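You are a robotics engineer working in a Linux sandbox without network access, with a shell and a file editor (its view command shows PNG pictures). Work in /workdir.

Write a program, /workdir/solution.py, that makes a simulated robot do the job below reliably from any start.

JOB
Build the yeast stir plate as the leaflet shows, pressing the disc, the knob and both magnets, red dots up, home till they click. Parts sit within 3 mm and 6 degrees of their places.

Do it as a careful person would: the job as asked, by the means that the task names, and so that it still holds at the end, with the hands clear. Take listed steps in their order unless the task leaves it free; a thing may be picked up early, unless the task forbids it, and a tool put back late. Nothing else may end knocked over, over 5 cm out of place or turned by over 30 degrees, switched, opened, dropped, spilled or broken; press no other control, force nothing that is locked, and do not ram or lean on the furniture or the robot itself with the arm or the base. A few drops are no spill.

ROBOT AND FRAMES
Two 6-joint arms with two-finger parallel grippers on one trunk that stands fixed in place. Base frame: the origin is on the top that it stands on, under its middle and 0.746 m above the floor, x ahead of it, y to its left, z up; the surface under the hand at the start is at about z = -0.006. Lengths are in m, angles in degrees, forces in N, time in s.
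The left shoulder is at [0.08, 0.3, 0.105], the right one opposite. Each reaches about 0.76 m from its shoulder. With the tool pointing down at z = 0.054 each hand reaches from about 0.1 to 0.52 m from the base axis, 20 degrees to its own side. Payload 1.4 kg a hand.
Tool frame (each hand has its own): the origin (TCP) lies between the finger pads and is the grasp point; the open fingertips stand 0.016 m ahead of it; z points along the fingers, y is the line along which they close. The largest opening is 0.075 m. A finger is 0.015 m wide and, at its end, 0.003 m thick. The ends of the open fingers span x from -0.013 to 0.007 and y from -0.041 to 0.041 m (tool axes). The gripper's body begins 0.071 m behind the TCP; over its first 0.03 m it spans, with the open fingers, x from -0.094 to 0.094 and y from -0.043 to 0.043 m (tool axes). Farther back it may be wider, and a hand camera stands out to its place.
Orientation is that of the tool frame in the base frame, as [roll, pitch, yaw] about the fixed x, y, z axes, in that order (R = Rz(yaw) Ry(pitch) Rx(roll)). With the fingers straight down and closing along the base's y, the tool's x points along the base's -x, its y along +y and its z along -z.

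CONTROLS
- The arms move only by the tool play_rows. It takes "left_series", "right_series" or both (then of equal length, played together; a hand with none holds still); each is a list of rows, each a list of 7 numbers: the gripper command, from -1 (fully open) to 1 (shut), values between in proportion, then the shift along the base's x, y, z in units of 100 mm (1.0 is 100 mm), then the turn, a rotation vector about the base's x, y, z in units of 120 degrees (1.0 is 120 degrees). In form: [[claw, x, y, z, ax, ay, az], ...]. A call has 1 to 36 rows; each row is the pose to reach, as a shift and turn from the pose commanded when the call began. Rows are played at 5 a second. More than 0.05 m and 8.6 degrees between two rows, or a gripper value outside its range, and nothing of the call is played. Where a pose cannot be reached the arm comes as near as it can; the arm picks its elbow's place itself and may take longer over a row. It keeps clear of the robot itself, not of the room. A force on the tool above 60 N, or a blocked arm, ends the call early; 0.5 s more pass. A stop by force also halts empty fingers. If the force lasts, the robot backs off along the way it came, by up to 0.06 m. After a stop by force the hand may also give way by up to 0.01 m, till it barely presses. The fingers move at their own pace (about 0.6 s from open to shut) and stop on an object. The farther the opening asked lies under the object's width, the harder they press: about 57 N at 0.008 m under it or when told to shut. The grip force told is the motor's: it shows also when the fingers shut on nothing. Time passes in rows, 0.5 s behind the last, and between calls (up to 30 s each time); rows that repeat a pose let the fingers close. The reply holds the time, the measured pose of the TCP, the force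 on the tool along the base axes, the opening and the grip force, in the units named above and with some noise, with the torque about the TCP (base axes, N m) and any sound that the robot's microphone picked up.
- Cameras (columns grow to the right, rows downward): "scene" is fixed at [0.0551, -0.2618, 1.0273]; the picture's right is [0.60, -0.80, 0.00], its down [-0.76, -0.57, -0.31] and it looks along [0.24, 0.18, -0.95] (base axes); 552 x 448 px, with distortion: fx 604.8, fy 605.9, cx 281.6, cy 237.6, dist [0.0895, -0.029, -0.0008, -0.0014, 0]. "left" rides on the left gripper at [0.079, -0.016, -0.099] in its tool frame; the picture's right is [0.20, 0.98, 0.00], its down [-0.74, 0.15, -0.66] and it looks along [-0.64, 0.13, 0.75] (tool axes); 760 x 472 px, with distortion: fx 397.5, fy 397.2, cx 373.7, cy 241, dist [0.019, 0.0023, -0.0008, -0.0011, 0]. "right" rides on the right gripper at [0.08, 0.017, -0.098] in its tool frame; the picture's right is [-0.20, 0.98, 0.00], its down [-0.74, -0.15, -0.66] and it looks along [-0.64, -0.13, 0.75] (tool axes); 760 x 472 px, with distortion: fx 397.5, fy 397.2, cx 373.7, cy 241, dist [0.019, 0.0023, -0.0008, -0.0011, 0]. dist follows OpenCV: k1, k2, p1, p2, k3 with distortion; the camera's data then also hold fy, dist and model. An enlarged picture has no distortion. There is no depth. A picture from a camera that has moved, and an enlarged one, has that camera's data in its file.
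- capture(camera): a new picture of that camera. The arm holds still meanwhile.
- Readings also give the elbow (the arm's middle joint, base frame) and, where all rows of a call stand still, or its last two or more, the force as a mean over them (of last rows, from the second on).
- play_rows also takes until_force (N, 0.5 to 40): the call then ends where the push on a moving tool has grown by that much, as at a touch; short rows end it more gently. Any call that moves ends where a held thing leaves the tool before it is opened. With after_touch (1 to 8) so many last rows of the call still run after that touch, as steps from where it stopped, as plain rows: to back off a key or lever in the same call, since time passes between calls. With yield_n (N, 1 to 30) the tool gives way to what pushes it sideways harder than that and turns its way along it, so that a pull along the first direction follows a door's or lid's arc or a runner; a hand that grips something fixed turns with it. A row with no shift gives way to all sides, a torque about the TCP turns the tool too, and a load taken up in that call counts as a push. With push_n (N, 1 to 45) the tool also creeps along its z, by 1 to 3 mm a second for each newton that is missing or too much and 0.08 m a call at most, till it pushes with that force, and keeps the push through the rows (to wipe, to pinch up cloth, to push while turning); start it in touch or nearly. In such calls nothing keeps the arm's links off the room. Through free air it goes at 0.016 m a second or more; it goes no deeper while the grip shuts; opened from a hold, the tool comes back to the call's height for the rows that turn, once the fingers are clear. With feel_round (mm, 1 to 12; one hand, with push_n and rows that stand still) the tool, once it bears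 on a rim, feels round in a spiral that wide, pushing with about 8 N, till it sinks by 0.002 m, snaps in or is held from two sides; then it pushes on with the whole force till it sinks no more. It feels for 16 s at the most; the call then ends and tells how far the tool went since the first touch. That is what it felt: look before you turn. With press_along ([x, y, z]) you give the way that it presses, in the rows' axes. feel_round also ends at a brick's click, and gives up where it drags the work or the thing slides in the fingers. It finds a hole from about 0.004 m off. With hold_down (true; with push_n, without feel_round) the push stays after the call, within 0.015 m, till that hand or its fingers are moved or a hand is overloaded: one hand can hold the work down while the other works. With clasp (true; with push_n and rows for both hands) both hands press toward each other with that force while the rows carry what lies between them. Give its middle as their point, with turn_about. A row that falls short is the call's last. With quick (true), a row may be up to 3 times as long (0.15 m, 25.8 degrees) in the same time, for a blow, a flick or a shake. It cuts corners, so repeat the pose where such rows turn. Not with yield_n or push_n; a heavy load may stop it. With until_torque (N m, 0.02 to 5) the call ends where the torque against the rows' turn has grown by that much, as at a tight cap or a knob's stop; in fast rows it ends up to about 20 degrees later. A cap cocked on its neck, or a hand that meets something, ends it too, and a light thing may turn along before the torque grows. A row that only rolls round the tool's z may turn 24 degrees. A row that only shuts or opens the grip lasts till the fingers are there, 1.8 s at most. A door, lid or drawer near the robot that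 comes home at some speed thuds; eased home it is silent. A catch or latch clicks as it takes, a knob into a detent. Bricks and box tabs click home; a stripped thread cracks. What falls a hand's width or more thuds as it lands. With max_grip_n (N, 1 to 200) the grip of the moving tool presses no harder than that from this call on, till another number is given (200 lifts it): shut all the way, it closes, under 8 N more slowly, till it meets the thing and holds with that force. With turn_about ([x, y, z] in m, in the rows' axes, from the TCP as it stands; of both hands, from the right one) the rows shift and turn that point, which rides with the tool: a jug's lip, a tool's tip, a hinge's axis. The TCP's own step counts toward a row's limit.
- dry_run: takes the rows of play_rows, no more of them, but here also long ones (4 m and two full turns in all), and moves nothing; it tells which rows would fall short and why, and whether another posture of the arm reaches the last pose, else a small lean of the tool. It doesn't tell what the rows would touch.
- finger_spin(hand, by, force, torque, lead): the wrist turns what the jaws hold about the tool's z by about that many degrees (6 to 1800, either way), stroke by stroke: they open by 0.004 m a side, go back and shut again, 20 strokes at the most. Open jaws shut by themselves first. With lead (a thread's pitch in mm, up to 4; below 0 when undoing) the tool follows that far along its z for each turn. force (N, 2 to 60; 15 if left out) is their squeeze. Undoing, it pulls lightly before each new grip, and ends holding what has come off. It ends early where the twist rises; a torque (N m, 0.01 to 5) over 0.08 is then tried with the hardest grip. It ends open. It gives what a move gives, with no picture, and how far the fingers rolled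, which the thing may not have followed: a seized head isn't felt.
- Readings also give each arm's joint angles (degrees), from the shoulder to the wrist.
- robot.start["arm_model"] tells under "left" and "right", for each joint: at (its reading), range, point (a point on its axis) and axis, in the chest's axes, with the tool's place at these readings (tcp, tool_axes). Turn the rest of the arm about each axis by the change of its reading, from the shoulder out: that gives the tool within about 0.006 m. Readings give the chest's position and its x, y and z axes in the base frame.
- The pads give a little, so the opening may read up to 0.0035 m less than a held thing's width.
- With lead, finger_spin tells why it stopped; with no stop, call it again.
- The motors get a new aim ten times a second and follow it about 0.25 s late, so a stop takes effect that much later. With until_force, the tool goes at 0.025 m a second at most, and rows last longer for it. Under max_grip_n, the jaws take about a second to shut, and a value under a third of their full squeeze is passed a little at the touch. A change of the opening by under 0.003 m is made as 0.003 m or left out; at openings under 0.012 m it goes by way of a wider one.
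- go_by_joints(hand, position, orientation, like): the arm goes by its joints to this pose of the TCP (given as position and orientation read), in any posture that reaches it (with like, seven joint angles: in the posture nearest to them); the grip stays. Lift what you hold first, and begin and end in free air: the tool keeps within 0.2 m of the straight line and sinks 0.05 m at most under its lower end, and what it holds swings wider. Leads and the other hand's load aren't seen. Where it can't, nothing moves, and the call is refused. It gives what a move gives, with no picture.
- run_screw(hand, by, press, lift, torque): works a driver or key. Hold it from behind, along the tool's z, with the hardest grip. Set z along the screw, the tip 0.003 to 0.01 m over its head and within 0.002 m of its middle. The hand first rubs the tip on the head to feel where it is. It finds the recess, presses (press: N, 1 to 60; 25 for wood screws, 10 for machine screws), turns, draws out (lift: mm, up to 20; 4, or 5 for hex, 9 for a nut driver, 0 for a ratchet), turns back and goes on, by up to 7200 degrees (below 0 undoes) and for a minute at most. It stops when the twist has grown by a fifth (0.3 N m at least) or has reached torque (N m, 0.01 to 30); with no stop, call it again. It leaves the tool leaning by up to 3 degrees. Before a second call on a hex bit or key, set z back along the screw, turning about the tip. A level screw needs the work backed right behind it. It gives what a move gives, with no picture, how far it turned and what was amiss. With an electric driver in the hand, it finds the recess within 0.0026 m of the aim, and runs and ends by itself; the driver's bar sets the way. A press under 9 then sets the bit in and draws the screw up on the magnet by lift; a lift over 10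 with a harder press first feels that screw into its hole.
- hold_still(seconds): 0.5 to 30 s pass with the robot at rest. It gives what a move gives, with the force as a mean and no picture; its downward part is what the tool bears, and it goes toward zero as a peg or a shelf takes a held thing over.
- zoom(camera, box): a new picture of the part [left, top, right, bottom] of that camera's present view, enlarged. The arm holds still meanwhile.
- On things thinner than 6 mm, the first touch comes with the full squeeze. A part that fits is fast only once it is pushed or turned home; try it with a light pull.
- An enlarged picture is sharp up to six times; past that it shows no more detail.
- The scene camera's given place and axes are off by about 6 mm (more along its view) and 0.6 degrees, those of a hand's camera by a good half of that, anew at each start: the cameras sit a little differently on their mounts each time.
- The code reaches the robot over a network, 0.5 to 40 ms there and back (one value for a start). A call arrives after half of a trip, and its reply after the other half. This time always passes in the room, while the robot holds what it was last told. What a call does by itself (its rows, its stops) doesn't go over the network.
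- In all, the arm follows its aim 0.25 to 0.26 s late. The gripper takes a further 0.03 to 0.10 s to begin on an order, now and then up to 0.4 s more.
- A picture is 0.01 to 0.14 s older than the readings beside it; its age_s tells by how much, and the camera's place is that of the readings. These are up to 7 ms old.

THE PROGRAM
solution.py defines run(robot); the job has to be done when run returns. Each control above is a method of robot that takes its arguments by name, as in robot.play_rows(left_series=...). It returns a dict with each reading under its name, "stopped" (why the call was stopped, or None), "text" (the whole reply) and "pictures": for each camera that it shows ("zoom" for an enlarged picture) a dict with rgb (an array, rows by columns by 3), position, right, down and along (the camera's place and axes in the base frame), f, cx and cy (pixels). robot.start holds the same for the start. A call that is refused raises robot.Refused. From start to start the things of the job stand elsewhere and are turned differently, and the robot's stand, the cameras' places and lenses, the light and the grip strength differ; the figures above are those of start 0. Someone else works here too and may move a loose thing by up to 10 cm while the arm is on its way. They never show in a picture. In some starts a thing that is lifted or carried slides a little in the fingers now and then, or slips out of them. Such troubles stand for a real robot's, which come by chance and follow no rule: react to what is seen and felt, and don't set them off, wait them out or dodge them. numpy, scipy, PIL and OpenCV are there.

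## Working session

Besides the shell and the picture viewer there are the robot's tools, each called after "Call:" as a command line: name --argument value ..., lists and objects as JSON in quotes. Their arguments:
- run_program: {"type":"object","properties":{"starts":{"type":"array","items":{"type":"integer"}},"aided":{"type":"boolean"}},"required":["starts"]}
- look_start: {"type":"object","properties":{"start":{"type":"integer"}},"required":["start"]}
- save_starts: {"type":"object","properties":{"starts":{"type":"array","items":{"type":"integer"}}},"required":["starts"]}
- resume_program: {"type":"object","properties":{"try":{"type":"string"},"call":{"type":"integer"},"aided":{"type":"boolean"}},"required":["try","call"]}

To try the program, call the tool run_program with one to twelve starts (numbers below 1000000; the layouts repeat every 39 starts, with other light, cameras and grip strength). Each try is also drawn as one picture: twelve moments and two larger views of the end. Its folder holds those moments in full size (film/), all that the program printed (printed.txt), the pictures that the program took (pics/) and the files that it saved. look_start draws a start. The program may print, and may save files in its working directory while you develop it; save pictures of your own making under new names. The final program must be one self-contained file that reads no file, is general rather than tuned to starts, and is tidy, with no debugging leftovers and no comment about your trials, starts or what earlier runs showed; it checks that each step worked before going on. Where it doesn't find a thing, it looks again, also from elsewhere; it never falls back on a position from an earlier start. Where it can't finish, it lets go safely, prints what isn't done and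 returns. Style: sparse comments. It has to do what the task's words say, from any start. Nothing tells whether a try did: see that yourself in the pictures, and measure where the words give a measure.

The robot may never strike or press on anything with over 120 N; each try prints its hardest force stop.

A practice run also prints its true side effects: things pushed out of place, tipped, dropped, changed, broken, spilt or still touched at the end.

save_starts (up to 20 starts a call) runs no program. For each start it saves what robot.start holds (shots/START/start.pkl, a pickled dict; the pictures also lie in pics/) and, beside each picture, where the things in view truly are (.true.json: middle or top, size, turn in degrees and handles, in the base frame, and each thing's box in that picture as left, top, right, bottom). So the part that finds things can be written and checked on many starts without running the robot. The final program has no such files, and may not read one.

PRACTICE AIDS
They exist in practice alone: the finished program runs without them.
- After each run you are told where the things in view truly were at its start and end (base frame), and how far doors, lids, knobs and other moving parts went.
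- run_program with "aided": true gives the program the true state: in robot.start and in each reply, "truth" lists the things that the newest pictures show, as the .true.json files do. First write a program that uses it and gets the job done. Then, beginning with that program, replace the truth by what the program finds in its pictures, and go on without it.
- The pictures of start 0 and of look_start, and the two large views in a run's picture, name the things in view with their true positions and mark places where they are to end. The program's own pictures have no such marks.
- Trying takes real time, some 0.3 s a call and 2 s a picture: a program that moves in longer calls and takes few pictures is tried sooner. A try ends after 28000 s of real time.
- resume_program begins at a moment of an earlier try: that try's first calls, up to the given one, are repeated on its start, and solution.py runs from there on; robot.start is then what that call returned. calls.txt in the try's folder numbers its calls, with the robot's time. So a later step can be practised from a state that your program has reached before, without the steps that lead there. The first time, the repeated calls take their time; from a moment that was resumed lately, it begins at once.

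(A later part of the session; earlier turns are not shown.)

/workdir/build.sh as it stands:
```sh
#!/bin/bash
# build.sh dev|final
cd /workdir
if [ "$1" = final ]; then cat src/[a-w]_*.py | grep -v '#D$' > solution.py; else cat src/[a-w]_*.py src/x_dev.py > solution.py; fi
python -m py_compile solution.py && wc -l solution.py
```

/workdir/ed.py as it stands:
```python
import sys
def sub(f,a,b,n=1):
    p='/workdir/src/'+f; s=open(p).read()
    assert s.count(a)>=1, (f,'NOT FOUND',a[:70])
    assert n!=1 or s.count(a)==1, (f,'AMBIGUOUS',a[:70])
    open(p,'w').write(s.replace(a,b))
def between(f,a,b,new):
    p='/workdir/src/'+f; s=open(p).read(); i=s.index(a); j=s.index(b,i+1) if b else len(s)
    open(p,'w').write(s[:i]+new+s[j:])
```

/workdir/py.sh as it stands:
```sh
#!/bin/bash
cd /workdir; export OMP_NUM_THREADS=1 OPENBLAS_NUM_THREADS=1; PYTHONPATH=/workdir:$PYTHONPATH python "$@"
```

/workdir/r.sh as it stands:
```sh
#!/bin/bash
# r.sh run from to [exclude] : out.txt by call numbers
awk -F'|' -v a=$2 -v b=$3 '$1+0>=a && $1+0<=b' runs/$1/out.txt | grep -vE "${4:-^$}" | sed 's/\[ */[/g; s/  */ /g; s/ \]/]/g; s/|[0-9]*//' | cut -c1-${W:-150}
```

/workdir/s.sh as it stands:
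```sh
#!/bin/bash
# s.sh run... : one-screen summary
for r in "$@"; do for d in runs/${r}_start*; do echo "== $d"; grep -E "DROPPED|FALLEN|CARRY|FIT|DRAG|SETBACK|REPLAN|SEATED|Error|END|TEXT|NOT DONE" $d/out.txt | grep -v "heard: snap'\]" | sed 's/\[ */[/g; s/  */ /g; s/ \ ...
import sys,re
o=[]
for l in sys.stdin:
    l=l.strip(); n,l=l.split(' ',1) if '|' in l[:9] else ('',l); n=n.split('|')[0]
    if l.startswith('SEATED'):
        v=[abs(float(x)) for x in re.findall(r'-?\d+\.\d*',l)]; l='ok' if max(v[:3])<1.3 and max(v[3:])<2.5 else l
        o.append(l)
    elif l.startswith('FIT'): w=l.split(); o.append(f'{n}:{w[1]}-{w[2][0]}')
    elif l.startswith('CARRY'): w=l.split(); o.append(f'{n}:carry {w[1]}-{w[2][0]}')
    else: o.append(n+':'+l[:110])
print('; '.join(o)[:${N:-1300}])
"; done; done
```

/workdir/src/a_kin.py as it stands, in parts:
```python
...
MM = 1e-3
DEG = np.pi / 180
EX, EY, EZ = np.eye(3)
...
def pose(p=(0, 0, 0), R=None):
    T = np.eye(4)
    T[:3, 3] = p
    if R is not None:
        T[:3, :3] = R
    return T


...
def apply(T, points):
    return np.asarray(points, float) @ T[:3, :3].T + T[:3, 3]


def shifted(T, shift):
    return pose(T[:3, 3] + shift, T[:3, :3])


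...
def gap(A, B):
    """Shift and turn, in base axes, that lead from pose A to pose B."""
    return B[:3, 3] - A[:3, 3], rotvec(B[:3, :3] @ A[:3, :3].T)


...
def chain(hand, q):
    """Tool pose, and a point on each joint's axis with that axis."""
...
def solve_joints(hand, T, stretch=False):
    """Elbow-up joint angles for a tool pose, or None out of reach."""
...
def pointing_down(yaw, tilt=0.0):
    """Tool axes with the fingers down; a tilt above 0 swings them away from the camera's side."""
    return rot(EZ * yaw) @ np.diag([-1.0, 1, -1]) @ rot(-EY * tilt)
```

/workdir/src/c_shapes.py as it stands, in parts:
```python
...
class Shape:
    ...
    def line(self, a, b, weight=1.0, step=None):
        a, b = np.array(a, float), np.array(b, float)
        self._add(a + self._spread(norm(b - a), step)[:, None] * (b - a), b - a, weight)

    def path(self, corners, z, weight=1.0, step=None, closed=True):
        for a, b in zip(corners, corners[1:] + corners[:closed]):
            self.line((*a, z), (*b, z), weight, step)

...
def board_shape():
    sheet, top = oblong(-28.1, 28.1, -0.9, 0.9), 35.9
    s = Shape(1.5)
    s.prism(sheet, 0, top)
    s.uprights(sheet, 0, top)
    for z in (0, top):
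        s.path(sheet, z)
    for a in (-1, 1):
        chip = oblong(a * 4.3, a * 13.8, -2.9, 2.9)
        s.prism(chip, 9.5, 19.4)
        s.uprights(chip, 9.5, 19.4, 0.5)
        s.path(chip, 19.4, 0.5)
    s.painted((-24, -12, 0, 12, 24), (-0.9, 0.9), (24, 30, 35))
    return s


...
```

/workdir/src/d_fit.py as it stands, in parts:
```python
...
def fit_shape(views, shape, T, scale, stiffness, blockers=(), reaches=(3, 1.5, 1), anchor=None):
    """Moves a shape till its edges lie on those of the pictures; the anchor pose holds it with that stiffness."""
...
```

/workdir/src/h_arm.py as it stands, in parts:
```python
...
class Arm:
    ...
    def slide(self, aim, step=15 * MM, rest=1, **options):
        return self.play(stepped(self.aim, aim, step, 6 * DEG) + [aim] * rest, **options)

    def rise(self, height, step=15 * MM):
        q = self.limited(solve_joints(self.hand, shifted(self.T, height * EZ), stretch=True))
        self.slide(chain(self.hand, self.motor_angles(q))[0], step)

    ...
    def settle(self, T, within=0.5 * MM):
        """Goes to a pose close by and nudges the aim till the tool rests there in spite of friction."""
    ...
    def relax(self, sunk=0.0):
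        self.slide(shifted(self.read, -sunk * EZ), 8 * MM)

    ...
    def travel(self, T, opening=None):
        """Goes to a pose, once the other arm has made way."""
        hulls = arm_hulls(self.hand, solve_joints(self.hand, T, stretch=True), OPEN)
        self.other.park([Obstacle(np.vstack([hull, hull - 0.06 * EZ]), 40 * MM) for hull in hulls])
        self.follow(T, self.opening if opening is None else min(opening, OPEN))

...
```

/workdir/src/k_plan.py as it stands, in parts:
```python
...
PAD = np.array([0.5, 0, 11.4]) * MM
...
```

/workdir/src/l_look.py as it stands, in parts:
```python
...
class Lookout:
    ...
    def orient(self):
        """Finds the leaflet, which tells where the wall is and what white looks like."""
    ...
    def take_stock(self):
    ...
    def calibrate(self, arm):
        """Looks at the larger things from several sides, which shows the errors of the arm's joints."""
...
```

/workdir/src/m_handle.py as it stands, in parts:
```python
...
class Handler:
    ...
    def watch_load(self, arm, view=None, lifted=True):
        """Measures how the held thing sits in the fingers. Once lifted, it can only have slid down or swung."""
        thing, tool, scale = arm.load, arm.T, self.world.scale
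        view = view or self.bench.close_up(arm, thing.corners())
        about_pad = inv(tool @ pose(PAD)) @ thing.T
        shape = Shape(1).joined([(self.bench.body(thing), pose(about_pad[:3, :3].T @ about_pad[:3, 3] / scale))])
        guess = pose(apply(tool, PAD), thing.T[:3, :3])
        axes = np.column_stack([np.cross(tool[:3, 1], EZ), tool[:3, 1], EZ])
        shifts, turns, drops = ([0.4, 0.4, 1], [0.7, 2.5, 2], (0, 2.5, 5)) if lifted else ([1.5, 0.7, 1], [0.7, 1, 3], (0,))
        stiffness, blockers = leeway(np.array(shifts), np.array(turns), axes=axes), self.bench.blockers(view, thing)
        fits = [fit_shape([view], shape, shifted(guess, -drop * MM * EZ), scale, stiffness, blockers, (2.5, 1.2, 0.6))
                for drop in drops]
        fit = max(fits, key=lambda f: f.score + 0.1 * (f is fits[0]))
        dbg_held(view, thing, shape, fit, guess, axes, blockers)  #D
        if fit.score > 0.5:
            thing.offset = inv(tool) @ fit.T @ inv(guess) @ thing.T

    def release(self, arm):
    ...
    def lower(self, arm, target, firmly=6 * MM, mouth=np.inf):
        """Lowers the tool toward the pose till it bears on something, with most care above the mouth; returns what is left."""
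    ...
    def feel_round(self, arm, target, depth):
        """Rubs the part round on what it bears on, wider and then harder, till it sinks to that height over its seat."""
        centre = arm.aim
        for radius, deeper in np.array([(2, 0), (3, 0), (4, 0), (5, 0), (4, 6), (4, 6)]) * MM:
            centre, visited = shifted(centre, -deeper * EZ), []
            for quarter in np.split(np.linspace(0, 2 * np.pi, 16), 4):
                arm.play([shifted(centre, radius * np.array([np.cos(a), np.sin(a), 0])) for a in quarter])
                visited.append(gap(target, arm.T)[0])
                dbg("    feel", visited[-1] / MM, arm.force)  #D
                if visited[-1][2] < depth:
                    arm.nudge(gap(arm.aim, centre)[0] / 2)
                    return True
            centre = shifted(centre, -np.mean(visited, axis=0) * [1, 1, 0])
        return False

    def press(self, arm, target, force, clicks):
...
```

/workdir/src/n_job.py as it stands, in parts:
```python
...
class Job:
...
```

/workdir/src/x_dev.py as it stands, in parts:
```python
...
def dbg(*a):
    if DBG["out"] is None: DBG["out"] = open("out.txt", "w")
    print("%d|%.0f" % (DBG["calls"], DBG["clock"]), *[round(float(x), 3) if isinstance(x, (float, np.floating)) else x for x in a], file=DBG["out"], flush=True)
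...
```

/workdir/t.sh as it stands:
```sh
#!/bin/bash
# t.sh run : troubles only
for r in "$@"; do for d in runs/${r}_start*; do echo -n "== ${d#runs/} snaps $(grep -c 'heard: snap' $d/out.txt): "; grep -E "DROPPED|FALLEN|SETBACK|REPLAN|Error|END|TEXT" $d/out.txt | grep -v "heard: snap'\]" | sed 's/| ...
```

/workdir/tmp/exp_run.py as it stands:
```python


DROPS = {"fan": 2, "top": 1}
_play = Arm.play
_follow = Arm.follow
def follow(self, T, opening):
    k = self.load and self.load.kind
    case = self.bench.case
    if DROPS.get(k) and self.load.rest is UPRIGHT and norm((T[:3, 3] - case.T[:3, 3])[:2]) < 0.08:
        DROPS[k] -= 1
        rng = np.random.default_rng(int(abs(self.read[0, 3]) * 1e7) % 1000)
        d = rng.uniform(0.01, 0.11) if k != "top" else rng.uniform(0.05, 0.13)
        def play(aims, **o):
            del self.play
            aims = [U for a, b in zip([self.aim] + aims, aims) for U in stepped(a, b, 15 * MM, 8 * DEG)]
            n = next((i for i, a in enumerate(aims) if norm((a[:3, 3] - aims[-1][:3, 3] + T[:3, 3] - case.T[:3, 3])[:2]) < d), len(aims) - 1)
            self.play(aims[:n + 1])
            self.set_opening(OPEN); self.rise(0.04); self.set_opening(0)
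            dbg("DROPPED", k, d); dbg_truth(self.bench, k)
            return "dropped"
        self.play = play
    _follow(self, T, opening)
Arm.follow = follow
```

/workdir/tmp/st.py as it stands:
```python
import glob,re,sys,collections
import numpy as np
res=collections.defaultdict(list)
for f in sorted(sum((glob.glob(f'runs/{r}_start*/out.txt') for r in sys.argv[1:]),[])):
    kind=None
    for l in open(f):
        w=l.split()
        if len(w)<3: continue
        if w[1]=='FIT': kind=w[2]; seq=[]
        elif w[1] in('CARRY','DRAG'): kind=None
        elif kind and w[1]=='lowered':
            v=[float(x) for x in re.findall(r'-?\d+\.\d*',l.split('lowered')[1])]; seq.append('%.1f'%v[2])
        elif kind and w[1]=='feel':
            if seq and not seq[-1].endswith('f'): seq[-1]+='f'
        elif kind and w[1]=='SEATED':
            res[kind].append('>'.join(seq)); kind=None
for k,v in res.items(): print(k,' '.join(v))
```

```bash
cd /workdir && cat > tmp/e1.py <<'EOF'
from ed import *
sub('c_shapes.py','''        s.path(chip, 19.4, 0.5)
''','''        s.path(chip, 19.4, 0.5)
        s.line((a * 28.1, -0.5, 0), (a * 28.1, 0.5, 0), 2.5, 0.35)  # seen edge-on, little else tells where it ends
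''')
sub('m_handle.py','''        centre = arm.aim
        for radius, deeper in np.array([(2, 0), (3, 0), (4, 0), (5, 0), (4, 6), (4, 6)]) * MM:
''','''        centre, radius = arm.aim, 2 * MM
        for deeper in np.array([0, 0, 0, 0, 0, 6, 6]) * MM:
''')
sub('m_handle.py','''            centre = shifted(centre, -np.mean(visited, axis=0) * [1, 1, 0])
''','''            centre = shifted(centre, -np.mean(visited, axis=0) * [1, 1, 0])
            radius += 1.3 * MM * (np.ptp(visited, axis=0)[:2].max() < 4.5 * MM)
''')
sub('m_handle.py','''        fits = [fit_shape([view], shape, shifted(guess, -drop * MM * EZ), scale, stiffness, blockers, (2.5, 1.2, 0.6))
                for drop in drops]
        fit = max(fits, key=lambda f: f.score + 0.1 * (f is fits[0]))
''','''        fits = [fit_shape([view], shape, shifted(guess, -drop * MM * EZ), scale, stiffness, blockers, (2.5, 1.2, 0.6))
                for drop in drops]
        fit = max(fits, key=lambda f: f.score + 0.1 * (f is fits[0]))
        if lifted:
            unmoved = fit_shape([view], shape, guess, scale, 16 * stiffness, blockers, (1.2, 0.6))
            fit = unmoved if unmoved.score > fit.score - 0.02 else fit
''')
EOF
./py.sh tmp/e1.py; sed -n 40,49p src/c_shapes.py; ./build.sh dev
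cat > tmp/st2.py <<'EOF'
import glob,re,sys,collections
import numpy as np
# error at the last line-up before the first lowering, against the final resting place
res=collections.defaultdict(list)
for f in sorted(sum((glob.glob(f'runs/{r}_start*/out.txt') for r in sys.argv[1:]),[])):
    kind=None
    for l in open(f):
        w=l.split()
        if len(w)<3: continue
        if w[1]=='FIT': kind=w[2]; last=None
        elif kind and w[1]=='line': ln=[float(x) for x in re.findall(r'-?\d+\.\d*',l.split('line')[1])]
        elif kind and w[1]=='TRUTH': last=l
        elif kind and w[1]=='lowered':
            if last and kind=='board': res[kind].append(f.split('start')[1].split('/')[0]+':'+re.sub(r' yaw\S+','',last.split('TRUTH')[1].strip()[5:]))
            kind=None
for k,v in res.items(): print(k,' '.join(v))
EOF
python tmp/st2.py 039 040
```

```text
    def _add(self, points, tangents, weight, radius=0.0, flare=0.0):
        rows = np.zeros((len(points), 9))
        rows[:, :3], rows[:, 3:6] = points * MM, unit(tangents)
        rows[:, 6], rows[:, 7], rows[:, 8] = weight, radius * MM, flare
        self.samples = np.vstack([self.samples, rows])

    def _spread(self, length, step):
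        n = max(int(round(length / (step or self.step))), 1)
        return (np.arange(n) + 0.5) / n

2795 solution.py
board 43:(-0.9,47.6 z28.9 tilt0) 44:(0.6,47.2 z28.3 tilt1) 45:(0.5,48.4 z29.6 tilt0) 49:(0.7,45.9 z27.6 tilt0) 54:(-0.1,46.8 z29.6 tilt0) 55:(0.7,47.2 z29.0 tilt0) 56:(-0.7,47.2 z29.0 tilt0) 57:(0.1,47.1 z28.6 tilt0) 58:(0.2,48.3 z30.5 tilt0) 80:(0.1,47.8 z30.8 tilt0) 43:(-1.5,46.9 z29.0 tilt1) 78:(-0.8,46.6 z28.9 tilt0) 79:(0.7,47.6 z29.9 tilt0) 81:(-0.1,46.5 z28.7 tilt0) 82:(-0.1,47.1 z27.9 tilt1) 83:(1.9,46.3 z27.1 tilt0) 85:(0.2,47.5 z28.1 tilt0) 86:(0.7,46.7 z28.0 tilt1) 87:(-0.4,47.0 z29.3 tilt1) 88:(0.6,47.0 z29.6 tilt0) 89:(2.5,47.1 z28.4 tilt2) 89:(3.5,47.0 z24.5 tilt4) 89:(0.5,47.5 z30.4 tilt1) 90:(0.7,46.8 z28.1 tilt0)
```

Call:
run_program --starts '[89,91,92,93,94,95,96,97,117,118,119,120]' --aided true

```text
start 89: the program ran to its end; ended at 549 s after 519 calls; force stops 0; side effects: none; picture: runs/041_start89/film.png
truly, at the start (base frame, m): stir plate case middle [0.267, -0.107, 0.02], turned 99.0 degrees; speed board middle [0.376, 0.058, 0.019], turned -60.0 degrees; fan middle [0.263, 0.184, 0.007], turned -1.0 degrees; stir plate top middle [0.395, -0.315, 0.005], turned 67.0 degrees; magnet disc middle [0.461, -0.112, 0.001], turned 49.0 degrees; magnet middle [0.287, 0.003, 0.0], turned 9.0 degrees; magnet middle [0.444, 0.095, 0.0], turned 14.0 degrees; speed knob middle [0.321, -0.469, 0.004], turned 108.0 degrees; slotted block middle [0.376, 0.058, 0.003], turned -60.0 degrees; leaflet middle [0.644, -0.121, 0.133], turned -88.0 degrees; dried wort tub middle [0.622, 0.62, 0.069], turned -84.0 degrees
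truly, at the end (base frame, m): stir plate case middle [0.267, -0.107, 0.02], turned 99.0 degrees; speed board middle [0.194, -0.117, 0.019], turned -81.0 degrees; fan middle [0.242, -0.11, 0.017], turned -172.0 degrees; stir plate top middle [0.243, -0.111, 0.05], turned 99.0 degrees; magnet middle [0.244, -0.124, 0.037], turned 13.0 degrees; magnet middle [0.24, -0.095, 0.037], turned -115.0 degrees; speed knob middle [0.335, -0.096, 0.035], turned -153.0 degrees; slotted block middle [0.376, 0.058, 0.003], turned -60.0 degrees
The stir plate is built.

start 91: the program ran to its end; ended at 946 s after 872 calls; force stops 0; side effects: none; picture: runs/041_start91/film.png
truly, at the start (base frame, m): stir plate case middle [0.421, -0.159, 0.021], turned 108.0 degrees; speed board middle [0.33, -0.011, 0.02], turned -3.0 degrees; fan middle [0.132, -0.063, 0.008], turned 18.0 degrees; stir plate top middle [0.705, -0.027, 0.006], turned 137.0 degrees; magnet disc middle [0.248, -0.193, 0.003], turned 142.0 degrees; magnet middle [0.238, 0.127, 0.002], turned 70.0 degrees; magnet middle [0.42, 0.049, 0.002], turned 117.0 degrees; speed knob middle [0.521, -0.036, 0.006], turned 100.0 degrees; leaflet middle [0.59, 0.277, 0.134], turned -7.0 degrees; slotted block middle [0.33, -0.011, 0.004], turned -3.0 degrees
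truly, at the end (base frame, m): stir plate case middle [0.534, -0.112, 0.021], turned 104.0 degrees; stir plate top middle [0.511, -0.119, 0.048], turned -166.0 degrees; speed knob middle [0.595, -0.097, 0.036], turned 134.0 degrees; slotted block middle [0.33, -0.012, 0.004], turned -3.0 degrees; leaflet middle [0.59, 0.278, 0.134], turned -7.0 degrees
Not done: knob still to be put in (the case is not where it was).

start 92: the program ran to its end; ended at 594 s after 534 calls; force stops 0; side effects: none; picture: runs/041_start92/film.png
truly, at the start (base frame, m): stir plate case middle [0.169, -0.1, 0.019], turned -74.0 degrees; speed board middle [0.366, -0.083, 0.018], turned -117.0 degrees; fan middle [0.157, 0.057, 0.006], turned -149.0 degrees; stir plate top middle [0.242, -0.333, 0.004], turned -12.0 degrees; magnet disc middle [0.369, 0.082, 0.0], turned -70.0 degrees; magnet middle [0.457, -0.042, 0.0], turned 95.0 degrees; magnet middle [0.277, 0.135, 0.0], turned -15.0 degrees; speed knob middle [0.251, -0.462, 0.004], turned -173.0 degrees; leaflet middle [0.577, -0.25, 0.131], turned -110.0 degrees; slotted block middle [0.366, -0.083, 0.002], turned -117.0 degrees
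truly, at the end (base frame, m): stir plate case middle [0.169, -0.1, 0.019], turned -74.0 degrees; speed board middle [0.237, -0.082, 0.018], turned -74.0 degrees; stir plate top middle [0.193, -0.093, 0.047], turned -164.0 degrees; speed knob middle [0.106, -0.117, 0.033], turned -17.0 degrees; slotted block middle [0.366, -0.083, 0.002], turned -117.0 degrees; leaflet middle [0.577, -0.25, 0.131], turned -110.0 degrees
The stir plate is built.

start 93: the program ran to its end; ended at 639 s after 582 calls; force stops 0; side effects: none; picture: runs/041_start93/film.png
truly, at the start (base frame, m): stir plate case middle [0.16, -0.021, 0.023], turned 153.0 degrees; speed board middle [0.353, 0.043, 0.021], turned -109.0 degrees; fan middle [0.417, -0.071, 0.009], turned 165.0 degrees; stir plate top middle [0.252, -0.263, 0.007], turned 127.0 degrees; magnet disc middle [0.251, 0.187, 0.003], turned -17.0 degrees; magnet middle [0.215, 0.121, 0.003], turned 120.0 degrees; magnet middle [0.342, -0.048, 0.003], turned -82.0 degrees; speed knob middle [0.461, -0.328, 0.007], turned 72.0 degrees; slotted block middle [0.353, 0.043, 0.005], turned -109.0 degrees; leaflet middle [0.585, -0.083, 0.123], turned -90.0 degrees
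truly, at the end (base frame, m): stir plate case middle [0.16, -0.02, 0.023], turned 153.0 degrees; speed board middle [0.127, -0.085, 0.021], turned 154.0 degrees; fan middle [0.149, -0.044, 0.019], turned 153.0 degrees; stir plate top middle [0.149, -0.043, 0.052], turned 153.0 degrees; magnet middle [0.162, -0.051, 0.04], turned 153.0 degrees; speed knob middle [0.191, 0.04, 0.038], turned -151.0 degrees; slotted block middle [0.351, 0.043, 0.005], turned -109.0 degrees
The stir plate is built.

start 94: the program ran to its end; ended at 608 s after 560 calls; force stops 0; side effects: none; picture: runs/041_start94/film.png
truly, at the start (base frame, m): stir plate case middle [0.255, -0.137, 0.017], turned -57.0 degrees; speed board middle [0.465, -0.059, 0.016], turned -81.0 degrees; fan middle [0.389, 0.1, 0.004], turned 172.0 degrees; stir plate top middle [0.262, -0.349, 0.002], turned 42.0 degrees; magnet disc middle [0.261, 0.096, -0.002], turned 138.0 degrees; magnet middle [0.418, -0.074, -0.002], turned -8.0 degrees; magnet middle [0.372, 0.017, -0.002], turned 3.0 degrees; speed knob middle [0.514, -0.401, 0.001], turned 111.0 degrees; slotted block middle [0.465, -0.059, 0.0], turned -81.0 degrees; leaflet middle [0.64, -0.047, 0.116], turned -83.0 degrees; dried wort tub middle [0.687, 0.532, 0.068], turned -88.0 degrees
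truly, at the end (base frame, m): stir plate case middle [0.255, -0.137, 0.017], turned -57.0 degrees; speed board middle [0.318, -0.097, 0.016], turned 122.0 degrees; stir plate top middle [0.277, -0.123, 0.047], turned -57.0 degrees; magnet middle [0.269, -0.11, 0.035], turned 46.0 degrees; magnet middle [0.285, -0.135, 0.035], turned -164.0 degrees; speed knob middle [0.196, -0.174, 0.033], turned -159.0 degrees
The stir plate is built.

start 95: the program ran to its end; ended at 563 s after 555 calls; force stops 0; side effects: none; picture: runs/041_start95/film.png
truly, at the start (base frame, m): stir plate case middle [0.33, -0.138, 0.023], turned 126.0 degrees; speed board middle [0.402, 0.06, 0.021], turned -73.0 degrees; fan middle [0.124, -0.006, 0.008], turned -9.0 degrees; stir plate top middle [0.355, -0.346, 0.007], turned -178.0 degrees; magnet disc middle [0.359, 0.155, 0.002], turned 6.0 degrees; magnet middle [0.09, 0.165, 0.002], turned -56.0 degrees; magnet middle [0.349, 0.231, 0.002], turned -110.0 degrees; speed knob middle [0.534, -0.289, 0.006], turned 105.0 degrees; slotted block middle [0.402, 0.06, 0.004], turned -73.0 degrees; leaflet middle [0.598, -0.013, 0.126], turned -79.0 degrees; dried wort tub middle [0.594, 0.618, 0.076], turned -82.0 degrees
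truly, at the end (base frame, m): stir plate case middle [0.331, -0.139, 0.023], turned 127.0 degrees; speed board middle [0.269, -0.185, 0.022], turned -54.0 degrees; stir plate top middle [0.31, -0.155, 0.054], turned -53.0 degrees; magnet disc middle [0.31, -0.155, 0.032], turned -54.0 degrees; magnet middle [0.301, -0.143, 0.041], turned -98.0 degrees; speed knob middle [0.389, -0.096, 0.039], turned -97.0 degrees; slotted block middle [0.402, 0.06, 0.004], turned -72.0 degrees; dried wort tub middle [0.594, 0.618, 0.076], turned -82.0 degrees
The stir plate is built.

start 96: the program ran to its end; ended at 765 s after 712 calls; force stops 0; side effects: none; picture: runs/041_start96/film.png
truly, at the start (base frame, m): stir plate case middle [0.489, 0.08, 0.02], turned 10.0 degrees; speed board middle [0.342, 0.041, 0.019], turned -16.0 degrees; fan middle [0.31, -0.095, 0.006], turned -117.0 degrees; stir plate top middle [0.68, -0.094, 0.004], turned 77.0 degrees; magnet disc middle [0.225, 0.118, 0.0], turned -31.0 degrees; magnet middle [0.471, -0.059, 0.0], turned 7.0 degrees; magnet middle [0.215, -0.12, 0.0], turned 106.0 degrees; speed knob middle [0.727, 0.043, 0.003], turned -145.0 degrees; slotted block middle [0.342, 0.041, 0.002], turned -16.0 degrees; leaflet middle [0.576, 0.346, 0.117], turned 1.0 degrees
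truly, at the end (base frame, m): stir plate case middle [0.405, 0.139, 0.02], turned 70.0 degrees; stir plate top middle [0.381, 0.148, 0.05], turned 160.0 degrees; magnet middle [0.375, 0.135, 0.037], turned 54.0 degrees; magnet middle [0.386, 0.163, 0.037], turned -22.0 degrees; speed knob middle [0.471, 0.115, 0.035], turned -80.0 degrees; slotted block middle [0.342, 0.041, 0.002], turned -16.0 degrees; leaflet middle [0.576, 0.346, 0.117], turned 1.0 degrees
The stir plate is built.

start 97: the program ran to its end; ended at 532 s after 475 calls; force stops 0; side effects: none; picture: runs/041_start97/film.png
truly, at the start (base frame, m): stir plate case middle [0.285, -0.205, 0.019], turned -74.0 degrees; speed board middle [0.285, -0.035, 0.018], turned -39.0 degrees; fan middle [0.181, -0.066, 0.006], turned -175.0 degrees; stir plate top middle [0.378, -0.397, 0.005], turned -178.0 degrees; magnet disc middle [0.131, 0.106, 0.001], turned 84.0 degrees; magnet middle [0.391, 0.009, 0.001], turned 156.0 degrees; magnet middle [0.291, 0.22, 0.001], turned 10.0 degrees; speed knob middle [0.464, -0.272, 0.004], turned -94.0 degrees; leaflet middle [0.586, -0.087, 0.127], turned -70.0 degrees; slotted block middle [0.285, -0.035, 0.003], turned -39.0 degrees; dried wort tub middle [0.552, 0.667, 0.071], turned -80.0 degrees
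truly, at the end (base frame, m): stir plate case middle [0.285, -0.205, 0.019], turned -74.0 degrees; speed board middle [0.351, -0.185, 0.018], turned 107.0 degrees; fan middle [0.309, -0.198, 0.016], turned 106.0 degrees; stir plate top middle [0.308, -0.198, 0.047], turned 107.0 degrees; magnet middle [0.305, -0.185, 0.035], turned 123.0 degrees; speed knob middle [0.224, -0.223, 0.033], turned 119.0 degrees; slotted block middle [0.285, -0.036, 0.003], turned -39.0 degrees; dried wort tub middle [0.552, 0.667, 0.071], turned -80.0 degrees
The stir plate is built.

start 117: the program ran to its end; ended at 593 s after 561 calls; force stops 0; side effects: none; picture: runs/041_start117/film.png
truly, at the start (base frame, m): stir plate case middle [0.297, -0.174, 0.019], turned -79.0 degrees; speed board middle [0.218, 0.037, 0.018], turned -109.0 degrees; fan middle [0.259, -0.06, 0.006], turned -34.0 degrees; stir plate top middle [0.401, -0.325, 0.004], turned -22.0 degrees; magnet disc middle [0.35, 0.171, 0.0], turned 162.0 degrees; magnet middle [0.419, -0.136, 0.0], turned 3.0 degrees; magnet middle [0.368, -0.002, 0.0], turned -71.0 degrees; speed knob middle [0.372, -0.46, 0.004], turned 28.0 degrees; leaflet middle [0.576, -0.078, 0.118], turned -86.0 degrees; dried wort tub middle [0.578, 0.565, 0.064], turned -83.0 degrees; slotted block middle [0.218, 0.037, 0.002], turned -109.0 degrees
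truly, at the end (base frame, m): stir plate case middle [0.297, -0.174, 0.019], turned -79.0 degrees; stir plate top middle [0.32, -0.169, 0.047], turned -169.0 degrees; magnet disc middle [0.32, -0.169, 0.027], turned 102.0 degrees; speed knob middle [0.233, -0.186, 0.033], turned -93.0 degrees; slotted block middle [0.218, 0.037, 0.002], turned -109.0 degrees; dried wort tub middle [0.578, 0.565, 0.064], turned -83.0 degrees
The stir plate is built.

start 118: the program ran to its end; ended at 625 s after 557 calls; force stops 0; side effects: none; picture: runs/041_start118/film.png
truly, at the start (base frame, m): stir plate case middle [0.284, -0.153, 0.017], turned -71.0 degrees; speed board middle [0.296, 0.041, 0.016], turned -96.0 degrees; fan middle [0.184, 0.002, 0.004], turned -22.0 degrees; stir plate top middle [0.434, -0.43, 0.002], turned 99.0 degrees; magnet disc middle [0.408, 0.11, -0.002], turned 103.0 degrees; magnet middle [0.429, -0.246, -0.002], turned 72.0 degrees; magnet middle [0.316, 0.168, -0.002], turned -145.0 degrees; speed knob middle [0.32, -0.362, 0.002], turned 84.0 degrees; slotted block middle [0.296, 0.041, 0.0], turned -96.0 degrees; leaflet middle [0.633, -0.005, 0.128], turned -82.0 degrees; dried wort tub middle [0.605, 0.632, 0.072], turned -84.0 degrees
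truly, at the end (base frame, m): stir plate case middle [0.284, -0.153, 0.017], turned -71.0 degrees; speed board middle [0.353, -0.13, 0.016], turned -71.0 degrees; fan middle [0.308, -0.144, 0.014], turned 18.0 degrees; stir plate top middle [0.309, -0.145, 0.046], turned -72.0 degrees; magnet disc middle [0.308, -0.144, 0.026], turned 109.0 degrees; magnet middle [0.313, -0.158, 0.034], turned 110.0 degrees; speed knob middle [0.221, -0.174, 0.032], turned -3.0 degrees; slotted block middle [0.295, 0.041, 0.0], turned -96.0 degrees
The stir plate is built.

start 119: the program ran to its end; ended at 574 s after 539 calls; force stops 0; side effects: none; picture: runs/041_start119/film.png
truly, at the start (base frame, m): stir plate case middle [0.228, -0.035, 0.018], turned 138.0 degrees; speed board middle [0.409, 0.071, 0.017], turned -87.0 degrees; fan middle [0.427, -0.13, 0.005], turned 1.0 degrees; stir plate top middle [0.197, -0.263, 0.004], turned -174.0 degrees; magnet disc middle [0.183, 0.168, 0.0], turned 77.0 degrees; magnet middle [0.115, 0.2, 0.0], turned -170.0 degrees; magnet middle [0.312, 0.22, 0.0], turned -87.0 degrees; speed knob middle [0.399, -0.285, 0.003], turned 144.0 degrees; slotted block middle [0.409, 0.071, 0.002], turned -87.0 degrees; leaflet middle [0.64, 0.009, 0.122], turned -90.0 degrees
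truly, at the end (base frame, m): stir plate case middle [0.228, -0.035, 0.018], turned 138.0 degrees; speed board middle [0.182, -0.086, 0.017], turned -42.0 degrees; fan middle [0.212, -0.054, 0.015], turned -42.0 degrees; stir plate top middle [0.212, -0.053, 0.045], turned 48.0 degrees; speed knob middle [0.271, 0.011, 0.032], turned -108.0 degrees; slotted block middle [0.409, 0.07, 0.002], turned -86.0 degrees
The stir plate is built.

start 120: the program ran to its end; ended at 608 s after 570 calls; force stops 0; side effects: none; picture: runs/041_start120/film.png
truly, at the start (base frame, m): stir plate case middle [0.178, -0.021, 0.023], turned 101.0 degrees; speed board middle [0.32, 0.152, 0.022], turned -53.0 degrees; fan middle [0.241, 0.294, 0.009], turned -84.0 degrees; stir plate top middle [0.24, -0.249, 0.008], turned -1.0 degrees; magnet disc middle [0.405, 0.35, 0.003], turned -96.0 degrees; magnet middle [0.425, -0.035, 0.003], turned -151.0 degrees; magnet middle [0.393, 0.135, 0.003], turned -41.0 degrees; speed knob middle [0.357, -0.213, 0.007], turned 109.0 degrees; slotted block middle [0.32, 0.152, 0.006], turned -53.0 degrees; leaflet middle [0.625, -0.039, 0.127], turned -87.0 degrees
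truly, at the end (base frame, m): stir plate case middle [0.254, 0.001, 0.023], turned 100.0 degrees; speed board middle [0.18, -0.013, 0.022], turned -81.0 degrees; fan middle [0.229, -0.005, 0.02], turned 10.0 degrees; stir plate top middle [0.228, -0.004, 0.054], turned 100.0 degrees; magnet disc middle [0.229, -0.005, 0.033], turned -80.0 degrees; magnet middle [0.231, -0.019, 0.041], turned 99.0 degrees; speed knob middle [0.323, 0.013, 0.039], turned 179.0 degrees; slotted block middle [0.32, 0.152, 0.006], turned -53.0 degrees
The stir plate is built.
```

```bash
cd /workdir && ./t.sh 041; python tmp/st2.py 041; python tmp/st.py 041; N=2500 ./s.sh 041 | grep -A1 start91; grep TRUTH runs/041_start91/out.txt | tail -1
```

```text
== 041_start117 snaps 4: 181 RP disc ?;561 END cpu 48.357;
== 041_start118 snaps 4: 417 TEXT ['stopped in row 7 (right hand): held thing left tool; commanded pose is now meas;417 SB arm was stopped on its way;425 FALLEN top 0.626 405.901 0.587 0.455;557 END cpu 61.389;
== 041_start119 snaps 4: 299 TEXT ["left OOR: row 13 (row 13: arm would meet robot's body; short by 0.017 m and 0.0;299 SB robot itself is in way;539 END cpu 48.876;
== 041_start120 snaps 4: 570 END cpu 49.865;
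== 041_start89 snaps 4: 519 END cpu 47.253;
== 041_start91 snaps 3: 121 TEXT ['stopped in row 6 (right hand): held thing left tool; commanded pose is now meas;122 SB fan has slipped;132 FALLEN fan 0.593 454.469 0.765 3.157;628 SB case ?;697 SB case ?;872 END cpu 163.91;
== 041_start92 snaps 4: 534 END cpu 49.83;
== 041_start93 snaps 4: 414 SB top ?;582 END cpu 52.998;
== 041_start94 snaps 4: 314 RP magnet ?;560 END cpu 53.746;
== 041_start95 snaps 4: 284 TEXT ["left OOR: row 8 (row 8: arm would meet robot's body; short by 0.017 m and 0.0 d;284 SB robot itself is in way;555 END cpu 44.65;
== 041_start96 snaps 4: 305 RP magnet ?;712 END cpu 57.106;
== 041_start97 snaps 4: 475 END cpu 45.846;
board 117:(0.2,46.3 z28.8 tilt0) 118:(0.7,47.9 z29.1 tilt0) 119:(0.8,46.9 z29.7 tilt0) 120:(-0.9,47.2 z28.7 tilt0) 89:(1.4,46.2 z28.4 tilt0) 91:(-0.2,46.2 z29.6 tilt0) 92:(1.2,46.2 z30.8 tilt0) 93:(-0.1,46.9 z29.6 tilt1) 94:(0.7,47.1 z29.0 tilt0) 95:(0.0,46.5 z28.0 tilt0) 96:(0.1,47.2 z28.6 tilt0) 97:(-1.1,47.3 z29.4 tilt0)
board 0.3 0.1 -0.3 -0.5 -1.0 -1.3 -0.8 -0.4 -0.6 -0.8 -0.8 0.0
fan 0.2 0.5 0.1 0.2 -0.5 -1.0 0.1 0.2 0.2 -0.1 -0.1 0.0
disc -0.2 -0.5 0.0 -0.2 -0.3 -0.4 0.0 -0.2 -0.2 -1.9 -0.9 0.1
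magnet -1.8 -0.4 0.1 -0.5 -1.2 -0.9 -0.9 -0.4 -0.3 -0.6 3.1f>-1.8 -0.7 0.4 -0.2 5.2f>-0.7 -1.0 -0.2 -0.1 -0.6 -1.1 3.5f>-1.6 -0.9 0.1 0.2
top 1.4 1.8 1.0 0.9 0.5 0.5 -0.9 0.7 1.0 0.3 0.2 1.0
knob -1.1 -0.6 0.2 -0.1 0.1 -0.6 0.7 -0.2 -0.3 0.2 0.1 -0.5
== runs/041_start91
37:board-r; ok; 103:fan-r; 121:TEXT ['stopped in row 6 (right hand): the held thing left the tool; the commanded pose is now the measured one; 122:SETBACK the fan has slipped; 132:FALLEN fan 0.593 454.469 0.765 3.157; 142:fan-r; ok; 188:disc-r; ok; 233:carry magnet-l; 259:carry magnet-r; 298:magnet-r; ok; 367:carry magnet-l; 392:magnet-r; ok; 438:DRAG top right 7.294 [-0.08 -0.08 0.]; 475:carry top-r; 508:top-r; ok; 566:knob-r; 628:SETBACK the case is not where it was; ok; 697:SETBACK the case is not where it was; ok; ok; ok; ok; ok; ok; ok; ok; ok; ok; ok; ok; ok; ok; ok; ok; ok; ok; ok; ok; ok; ok; ok; ok; ok; ok; ok; ok; 872:END cpu 163.91
872|944   TRUTH board(-1.6,47.5 z6.4 yaw0 tilt0) fan(-1.0,1.5 z9.5 yaw-90 tilt0) top(-1.3,0.5 z43.5 yaw90 tilt0) disc(-1.0,1.5 z28.6 yaw0 tilt0) magnet(-15.4,0.7 z33.9 yaw42 tilt0) magnet(13.1,1.2 z33.9 yaw109 tilt0) knob(-0.2,-91.6 z31.8 yaw30 tilt0)
```

```bash
cd /workdir && W=150 ./r.sh 041_start91 560 712 "arrived|^[0-9]* register|state|low |block|held" | head -90; grep -E "state" runs/041_start91/out.txt | awk '{print $1,$5}' | tr '\n' ' '
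```

```text
562 released 18.0 0.298 [0.27 0.28 -11.65]
565 fit f177 case 0.89 n324 1.0
566 SEATED top [0.05 -0.11 0.13] [-0.04 -0.09 -0.11] False
566 TRUTH top(-0.9,-0.2 z43.5 yaw90 tilt0)
566 fit f178 top 0.91 n227 1.0
566 FIT knob right 1.304 24.0
568 fit f179 knob 0.94 n132 0.427
568 pick knob [-0.72 1.09 -0.33] [0. 0. 0.87]
571 fit f180 knob 0.94 n129 0.03
571 pick knob [-0.33 0.73 0.08] [-0. 0. 0.19]
579 width 25.3 25.835 [-0.25 0.19 0.69]
585 fit f183 case 0.82 n142 1.0
588 fit f185 case 0.87 n70 [0.01 -0.03 -0.47]
588 line [0.32 -0.06 -13.36] [-0.05 -0.22 0.12]
588 TRUTH knob(-0.5,-91.7 z45.6 yaw25 tilt0)
602 lowered [0.57 0.45 -0.59] [1.8 0.3 5.3]
603 press [0.66 0.26 -0.99] [-0.4 -0.7 6.9]
604 press [0.47 0.16 -1.02] [-1.7 -0.5 8.9]
605 press [0.89 0.56 -1.42] [-1.6 -0.1 10.9]
606 press [1.51 1.45 -1.99] [-0.9 -0.8 11.9]
607 press [8.87 3.36 -2.43] [-2.2 -0.3 10.6]
608 press [11.92 5.16 -2.81] [-1.8 -1.2 13.8]
609 press [11.83 4.87 -3.2] [-1.8 -1.2 15.3]
610 press [18.82 7.48 -3.29] [-3.5 -1.4 13.]
611 press [18.92 7.58 -3.59] [-2.8 -1.7 17.4]
612 press [19.05 7.29 -4.23] [-4.4 -1.4 18.2]
613 press [26.46 9.52 -4.55] [-5. -1.5 17.6]
614 press [27.11 10.03 -5.27] [-5.9 -2.4 18.8]
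615 press [31. 11.55 -5.76] [-5.8 -1.2 20.1]
616 press [37.84 13.78 -6.28] [-5.1 -1.2 19.6]
617 press [38.4 14.3 -6.81] [-5.6 -2. 21.4]
618 press [43.12 15.44 -7.64] [-5.5 -2.4 21.9]
619 press [46.53 16.87 -8.18] [-5.9 -1.7 20.7]
620 press [47. 17.68 -8.92] [-6.3 -2.7 22.]
623 released 6.0 0.265 [-7.97 -0.35 -8.89]
626 fit f186 case 0.21 n32 0.0
626 fit f187 case 0.30 n22 0.0
626 fit f188 case 0.22 n14 0.0
627 fit f189 case 0.23 n34 0.0
627 fit f190 case 0.21 n31 0.0
627 fit f191 case 0.22 n14 0.0
628 register right
628 fit f192 case 0.79 n192 1.0
628 SETBACK the case is not where it was
640 register scene
640 fit f193 case 0.07 n47 0.458
640 fit f194 case 0.18 n114 0.5
640 fit f195 case 0.09 n49 0.5
640 fit f197 case 0.38 n237 0.808
640 fit f198 case 0.30 n99 1.0
640 fit f199 case 0.36 n179 1.0
649 register scene
649 fit f200 case 0.09 n56 0.462
649 fit f201 case 0.20 n127 0.5
649 fit f202 case 0.09 n48 0.459
649 fit f204 case 0.35 n219 0.81
649 fit f205 case 0.26 n169 0.191
649 fit f206 case 0.36 n182 1.0
651 register left
651 fit f207 case 0.13 n64 0.667
651 fit f208 case 0.18 n93 0.667
651 fit f209 case 0.14 n59 0.667
651 fit f211 case 0.62 n379 1.0
654 fit f212 case 0.81 n224 1.0
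656 fit f213 case 0.80 n223 1.0
657 SEATED knob [0.08 0.06 0.1] [-0.22 0.2 -0.01] False
657 TRUTH knob(0.6,-92.9 z31.8 yaw29 tilt0)
657 fit f214 knob 0.94 n134 1.0
659 fit f215 case 0.74 n183 1.0
669 lowered [0.99 -0.26 -1.8] [5.2 2.3 6.]
670 press [0.69 0.04 -2.21] [1.4 0.4 4.6]
671 press [0.89 -0.16 -2.71] [3.9 1.2 8.3]
672 press [0.6 0.24 -2.97] [-2.1 -1.2 6.3]
673 press [0.7 -0.06 -3.23] [-1.5 -0.1 8.8]
674 press [0.61 -0.05 -3.59] [-1.2 -0.6 8.8]
675 press [0.81 -0.05 -3.97] [-1.3 0.1 11.]
676 press [7.36 2.83 -4.46] [-2.6 -0.3 12.1]
677 press [7.27 2.73 -4.83] [-2.2 -0.7 12.9]
678 press [7.27 2.34 -5.18] [-3.9 -1.6 14.1]
679 press [15.95 5.93 -5.38] [-2.9 0. 12.7]
680 press [15.96 5.84 -5.74] [-3.5 -0.7 15.1]
681 press [15.89 6.23 -6.01] [-3.3 -1.7 17.]
682 press [15.71 6.33 -6.27] [-4. -1.9 18.]
683 press [28.15 10.55 -6.94] [-3.8 -2.2 15.5]
684 press [28.16 10.55 -7.4] [-3.3 -2. 18.3]
685 press [27.99 10.76 -7.77] [-6.9 -3.2 17.8]
686 press [35.01 13.37 -7.97] [-5.1 -1.7 18.1]
687 press [35.04 13.19 -8.47] [-5.1 -1.5 19.9]
688 press [41.37 15.61 -8.85] [-3.5 -2. 18.9]
689 press [41.4 15.42 -9.34] [-4.6 -2.7 21.3]
15|11 case(2,1,-0) 18|21 case(2,0,-0) 20|23 case(0,2,-0) 22|29 case(1,2,-0) 24|34 case(0,2,-0) 29|42 case(-0,1,-0) 31|46 case(-1,-1,-0) 33|52 case(-2,-1,-0) 35|56 case(-2,-2,-0) 142|189 case(-5,-4,-1) 628|711 case?(-60,-30,3) 640|721 case?(-60,-30,3) 649|721 case?(-60,-30,3) 651|738 case(-5,-7,-1) 697|802 case?(-65,-29,-1) 709|812 case?(-65,-29,-1) 718|812 case?(-65,-29,-1) 720|828 case(-5,-8,-0) 871|944 case(-7,-8,-1) 
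```

```bash
cd /workdir; sed -n 92,160p src/a_kin.py; grep -n "def joint_error" -B12 -A22 src/e_world.py; cat exp.sh; cat tmp/exp_drag.py
```

```text
    """Poses that lead from A to B in steps no longer than that."""
    shift, turn = gap(A, B)
    count = int(max(norm(shift) / step, norm(turn) / angle)) + 1
    return [blend(A, B, (k + 1) / count) for k in range(count)]


# -------------------------------------------------------------- kinematics

ARM_BASE = {"left": np.array([0.06, 0.3, 0.105]), "right": np.array([0.06, -0.3, 0.105])}
SHOULDER, UPPER_ARM, WRIST_LINK = 0.02, 0.264, 0.074
FOREARM, FOREARM_BEND = np.hypot(0.245, 0.06), np.arctan2(0.06, 0.245)
WRIST_TO_TCP = np.array([0.044, 0, 0.1663])
TOOL_AT_ZERO = np.array([[0, 0, 1], [0, 1, 0], [-1, 0, 0.]])
JOINT_LOW = np.radians([-148, -88, -74, -88, -88, -118])
JOINT_HIGH = np.radians([148, 118, 85, 88, 88, 118])


def joints_from_reading(hand, angles):
    q = np.radians(np.array(angles)[[0, 1, 3, 4, 5, 6]] - [0, 0, 90, 0, 90, 0])
    return q * [-1, 1, 1, 1, -1, -1] if hand == "left" else q


def read_pose(reply, hand):
    return pose(reply[hand + "_position"],
                Rotation.from_euler("xyz", reply[hand + "_orientation"], degrees=True).as_matrix())


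def chain(hand, q):
    """Tool pose, and a point on each joint's axis with that axis."""
    R1 = rot(EZ * q[0])
    out, side = R1[:, 0], R1[:, 1]
    shoulder = ARM_BASE[hand] + SHOULDER * out
    elbow = shoulder + UPPER_ARM * (np.sin(q[1]) * out + np.cos(q[1]) * EZ)
    slope = q[1] + q[2] - FOREARM_BEND
    knuckle = elbow + FOREARM * (np.cos(slope) * out - np.sin(slope) * EZ)
    R4 = R1 @ rot(EY * (q[1] + q[2] + q[3]))
    wrist = knuckle + WRIST_LINK * R4[:, 0]
    R = R4 @ rot(-EZ * q[4]) @ rot(EX * q[5]) @ TOOL_AT_ZERO
    points = np.array([ARM_BASE[hand], shoulder, elbow, knuckle, wrist, wrist])
    axes = np.array([EZ, side, side, side, -R4[:, 2], R[:, 2]])
    return pose(wrist + R @ WRIST_TO_TCP, R), points, axes


def solve_joints(hand, T, stretch=False):
    """Elbow-up joint angles for a tool pose, or None out of reach."""
    R = T[:3, :3]
    w = T[:3, 3] - R @ WRIST_TO_TCP - ARM_BASE[hand]
    q0 = np.arctan2(w[1], w[0])
    M = rot(-EZ * q0) @ R @ TOOL_AT_ZERO.T
    pitch = np.arctan2(-M[2, 0], M[0, 0])
    r = np.hypot(w[0], w[1]) - SHOULDER - WRIST_LINK * np.cos(pitch)
    z = w[2] + WRIST_LINK * np.sin(pitch)
    d = min(np.hypot(r, z), UPPER_ARM + FOREARM - 1e-6 * stretch)
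    if not 0.05 < d < UPPER_ARM + FOREARM:
        return None
    q1 = np.arctan2(r, z) - np.arccos((UPPER_ARM ** 2 + d * d - FOREARM ** 2) / (2 * UPPER_ARM * d))
    inner = np.arccos((UPPER_ARM ** 2 + FOREARM ** 2 - d * d) / (2 * UPPER_ARM * FOREARM))
    q2 = np.pi / 2 - inner + FOREARM_BEND
    return np.array([q0, q1, q2, wrap(pitch - q1 - q2), -np.arcsin(np.clip(M[1, 0], -1, 1)),
                     np.arctan2(-M[1, 2], M[1, 1])])


def joint_margin(q):
    return -1.0 if q is None else float(np.minimum(q - JOINT_LOW, JOINT_HIGH - q).min())


def pointing_down(yaw, tilt=0.0):
    """Tool axes with the fingers down; a tilt above 0 swings them away from the camera's side."""
    return rot(EZ * yaw) @ np.diag([-1.0, 1, -1]) @ rot(-EY * tilt)
34-    def table(self):
35-        return self.x[1]
36-
37-    def mount(self, hand):
38-        given, error = self.given_mount[hand], self.x[self.MOUNT[hand]]
39-        return pose(given[:3, 3] + error[:3], rot(error[3:]) @ given[:3, :3])
40-
41-    @staticmethod
42-    def levers(hand, q):
43-        _, points, axes = chain(hand, q)
44-        return (np.cross(EZ, points[5] + 0.05 * axes[5] - points) * axes).sum(1)
45-
46:    def joint_error(self, hand, q):
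47-        return self.x[self.JOINTS[hand]] + self.x[self.SAG[hand]] * self.levers(hand, q)
48-
49-    def true_joints(self, hand, read):
50-        q = solve_joints(hand, read, stretch=True)
51-        return q + self.joint_error(hand, q)
52-
53-    def camera(self, source, given):
54-        if source == "scene":
55-            error = self.x[self.SCENE]
56-            return pose(given[:3, 3] + error[:3], rot(error[3:]) @ given[:3, :3])
57-        q = self.true_joints(source, given @ inv(self.given_mount[source]))
58-        return chain(source, q)[0] @ self.mount(source)
59-
60-    def view(self, source, picture):
61-        view = View(picture)
62-        view.source, view.given = source, view.T
63-        view.T = self.camera(source, view.given)
64-        return view
65-
66-    def new_spot(self, x, y, yaw, shift=50, turn=30):
67-        """A new place on the table, known so far within so many mm and degrees."""
68-        self.x, self.usual = np.append(self.x, [x, y, yaw]), np.append(self.usual, [x, y, yaw])
#!/bin/bash
cat src/[a-w]_*.py ${1:-tmp/exp_run.py} src/x_dev.py > solution.py; python -m py_compile solution.py


def build(self):
    b = self.bench
    self.attempt(self.lookout.take_stock)
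    for arm in b.arms:
        self.attempt(self.lookout.calibrate, arm)
    def far(t): return min(norm((t.middle() - p)[:2]) for p in ARM_BASE.values())
    def true(t):
        b.overview("scene")
        return [x["centre"] for x in DBG["truth"] if SHORTN.get(x["name"]) == t.kind]
    for t in (b.fan, b.top, b.knob):
        self.attempt(self.lookout.find, t)
        for k in range(5):
            if far(t) > 0.56:
                p = t.middle()
                self.attempt(self.drag, t)
                dbg("MOVED", t.kind, (t.middle() - p) / MM, far(t))
Job.build = build
```

```bash
cd /workdir && cat > tmp/exp_k.py <<'EOF'


def work(self):
    b = self.bench
    self.lookout.orient(); self.lookout.take_stock()
    arm = b.arms[0]
    self.lookout.calibrate(arm)
    rows = []
    def log(tag):
        r = b.reply
        rows.append((tag, solve_joints(arm.hand, arm.aim, True), solve_joints(arm.hand, arm.read, True), arm.force, np.array(r["left_torque"])))
    for k, (x, yaw, tilt) in enumerate(((0.28, 0, 0), (0.40, 80, 12), (0.53, 0, 24))):
        T = pose([x, 0.31, b.world.table + 0.018], pointing_down(yaw * DEG, tilt * DEG))
        arm.travel(shifted(T, 0.04 * EZ), 0)
        arm.settle(shifted(T, 0.005 * EZ))
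        log((k, 0))
        self.handler.lower(arm, shifted(T, -0.005 * EZ))
        log((k, 1))
        start = arm.T
        K = np.array([80, 80, 80, 40, 15, 15])
        for i in range(10):
            q = solve_joints(arm.hand, arm.aim, True)
            Tn, P, A = chain(arm.hand, arm.joints)
            J = np.cross(A, apply(Tn, PAD) - P)
            arm.slide(chain(arm.hand, q + J @ (-2.5 * EZ) / K)[0], 2 * MM, rest=2)
            log((k, 2 + i))
            dbg("P", k, gap(start, arm.T)[0] / MM, gap(start, arm.T)[1] / DEG, arm.force, b.reply["left_torque"], gap(arm.read, arm.aim)[0] / MM, gap(arm.read, arm.aim)[1] / DEG)
        arm.relax(); arm.rise(0.04)
    pickle.dump(rows, open("rows.pkl", "wb"))
Job.work = work
EOF
./exp.sh tmp/exp_k.py
```

```text
(no output)
```

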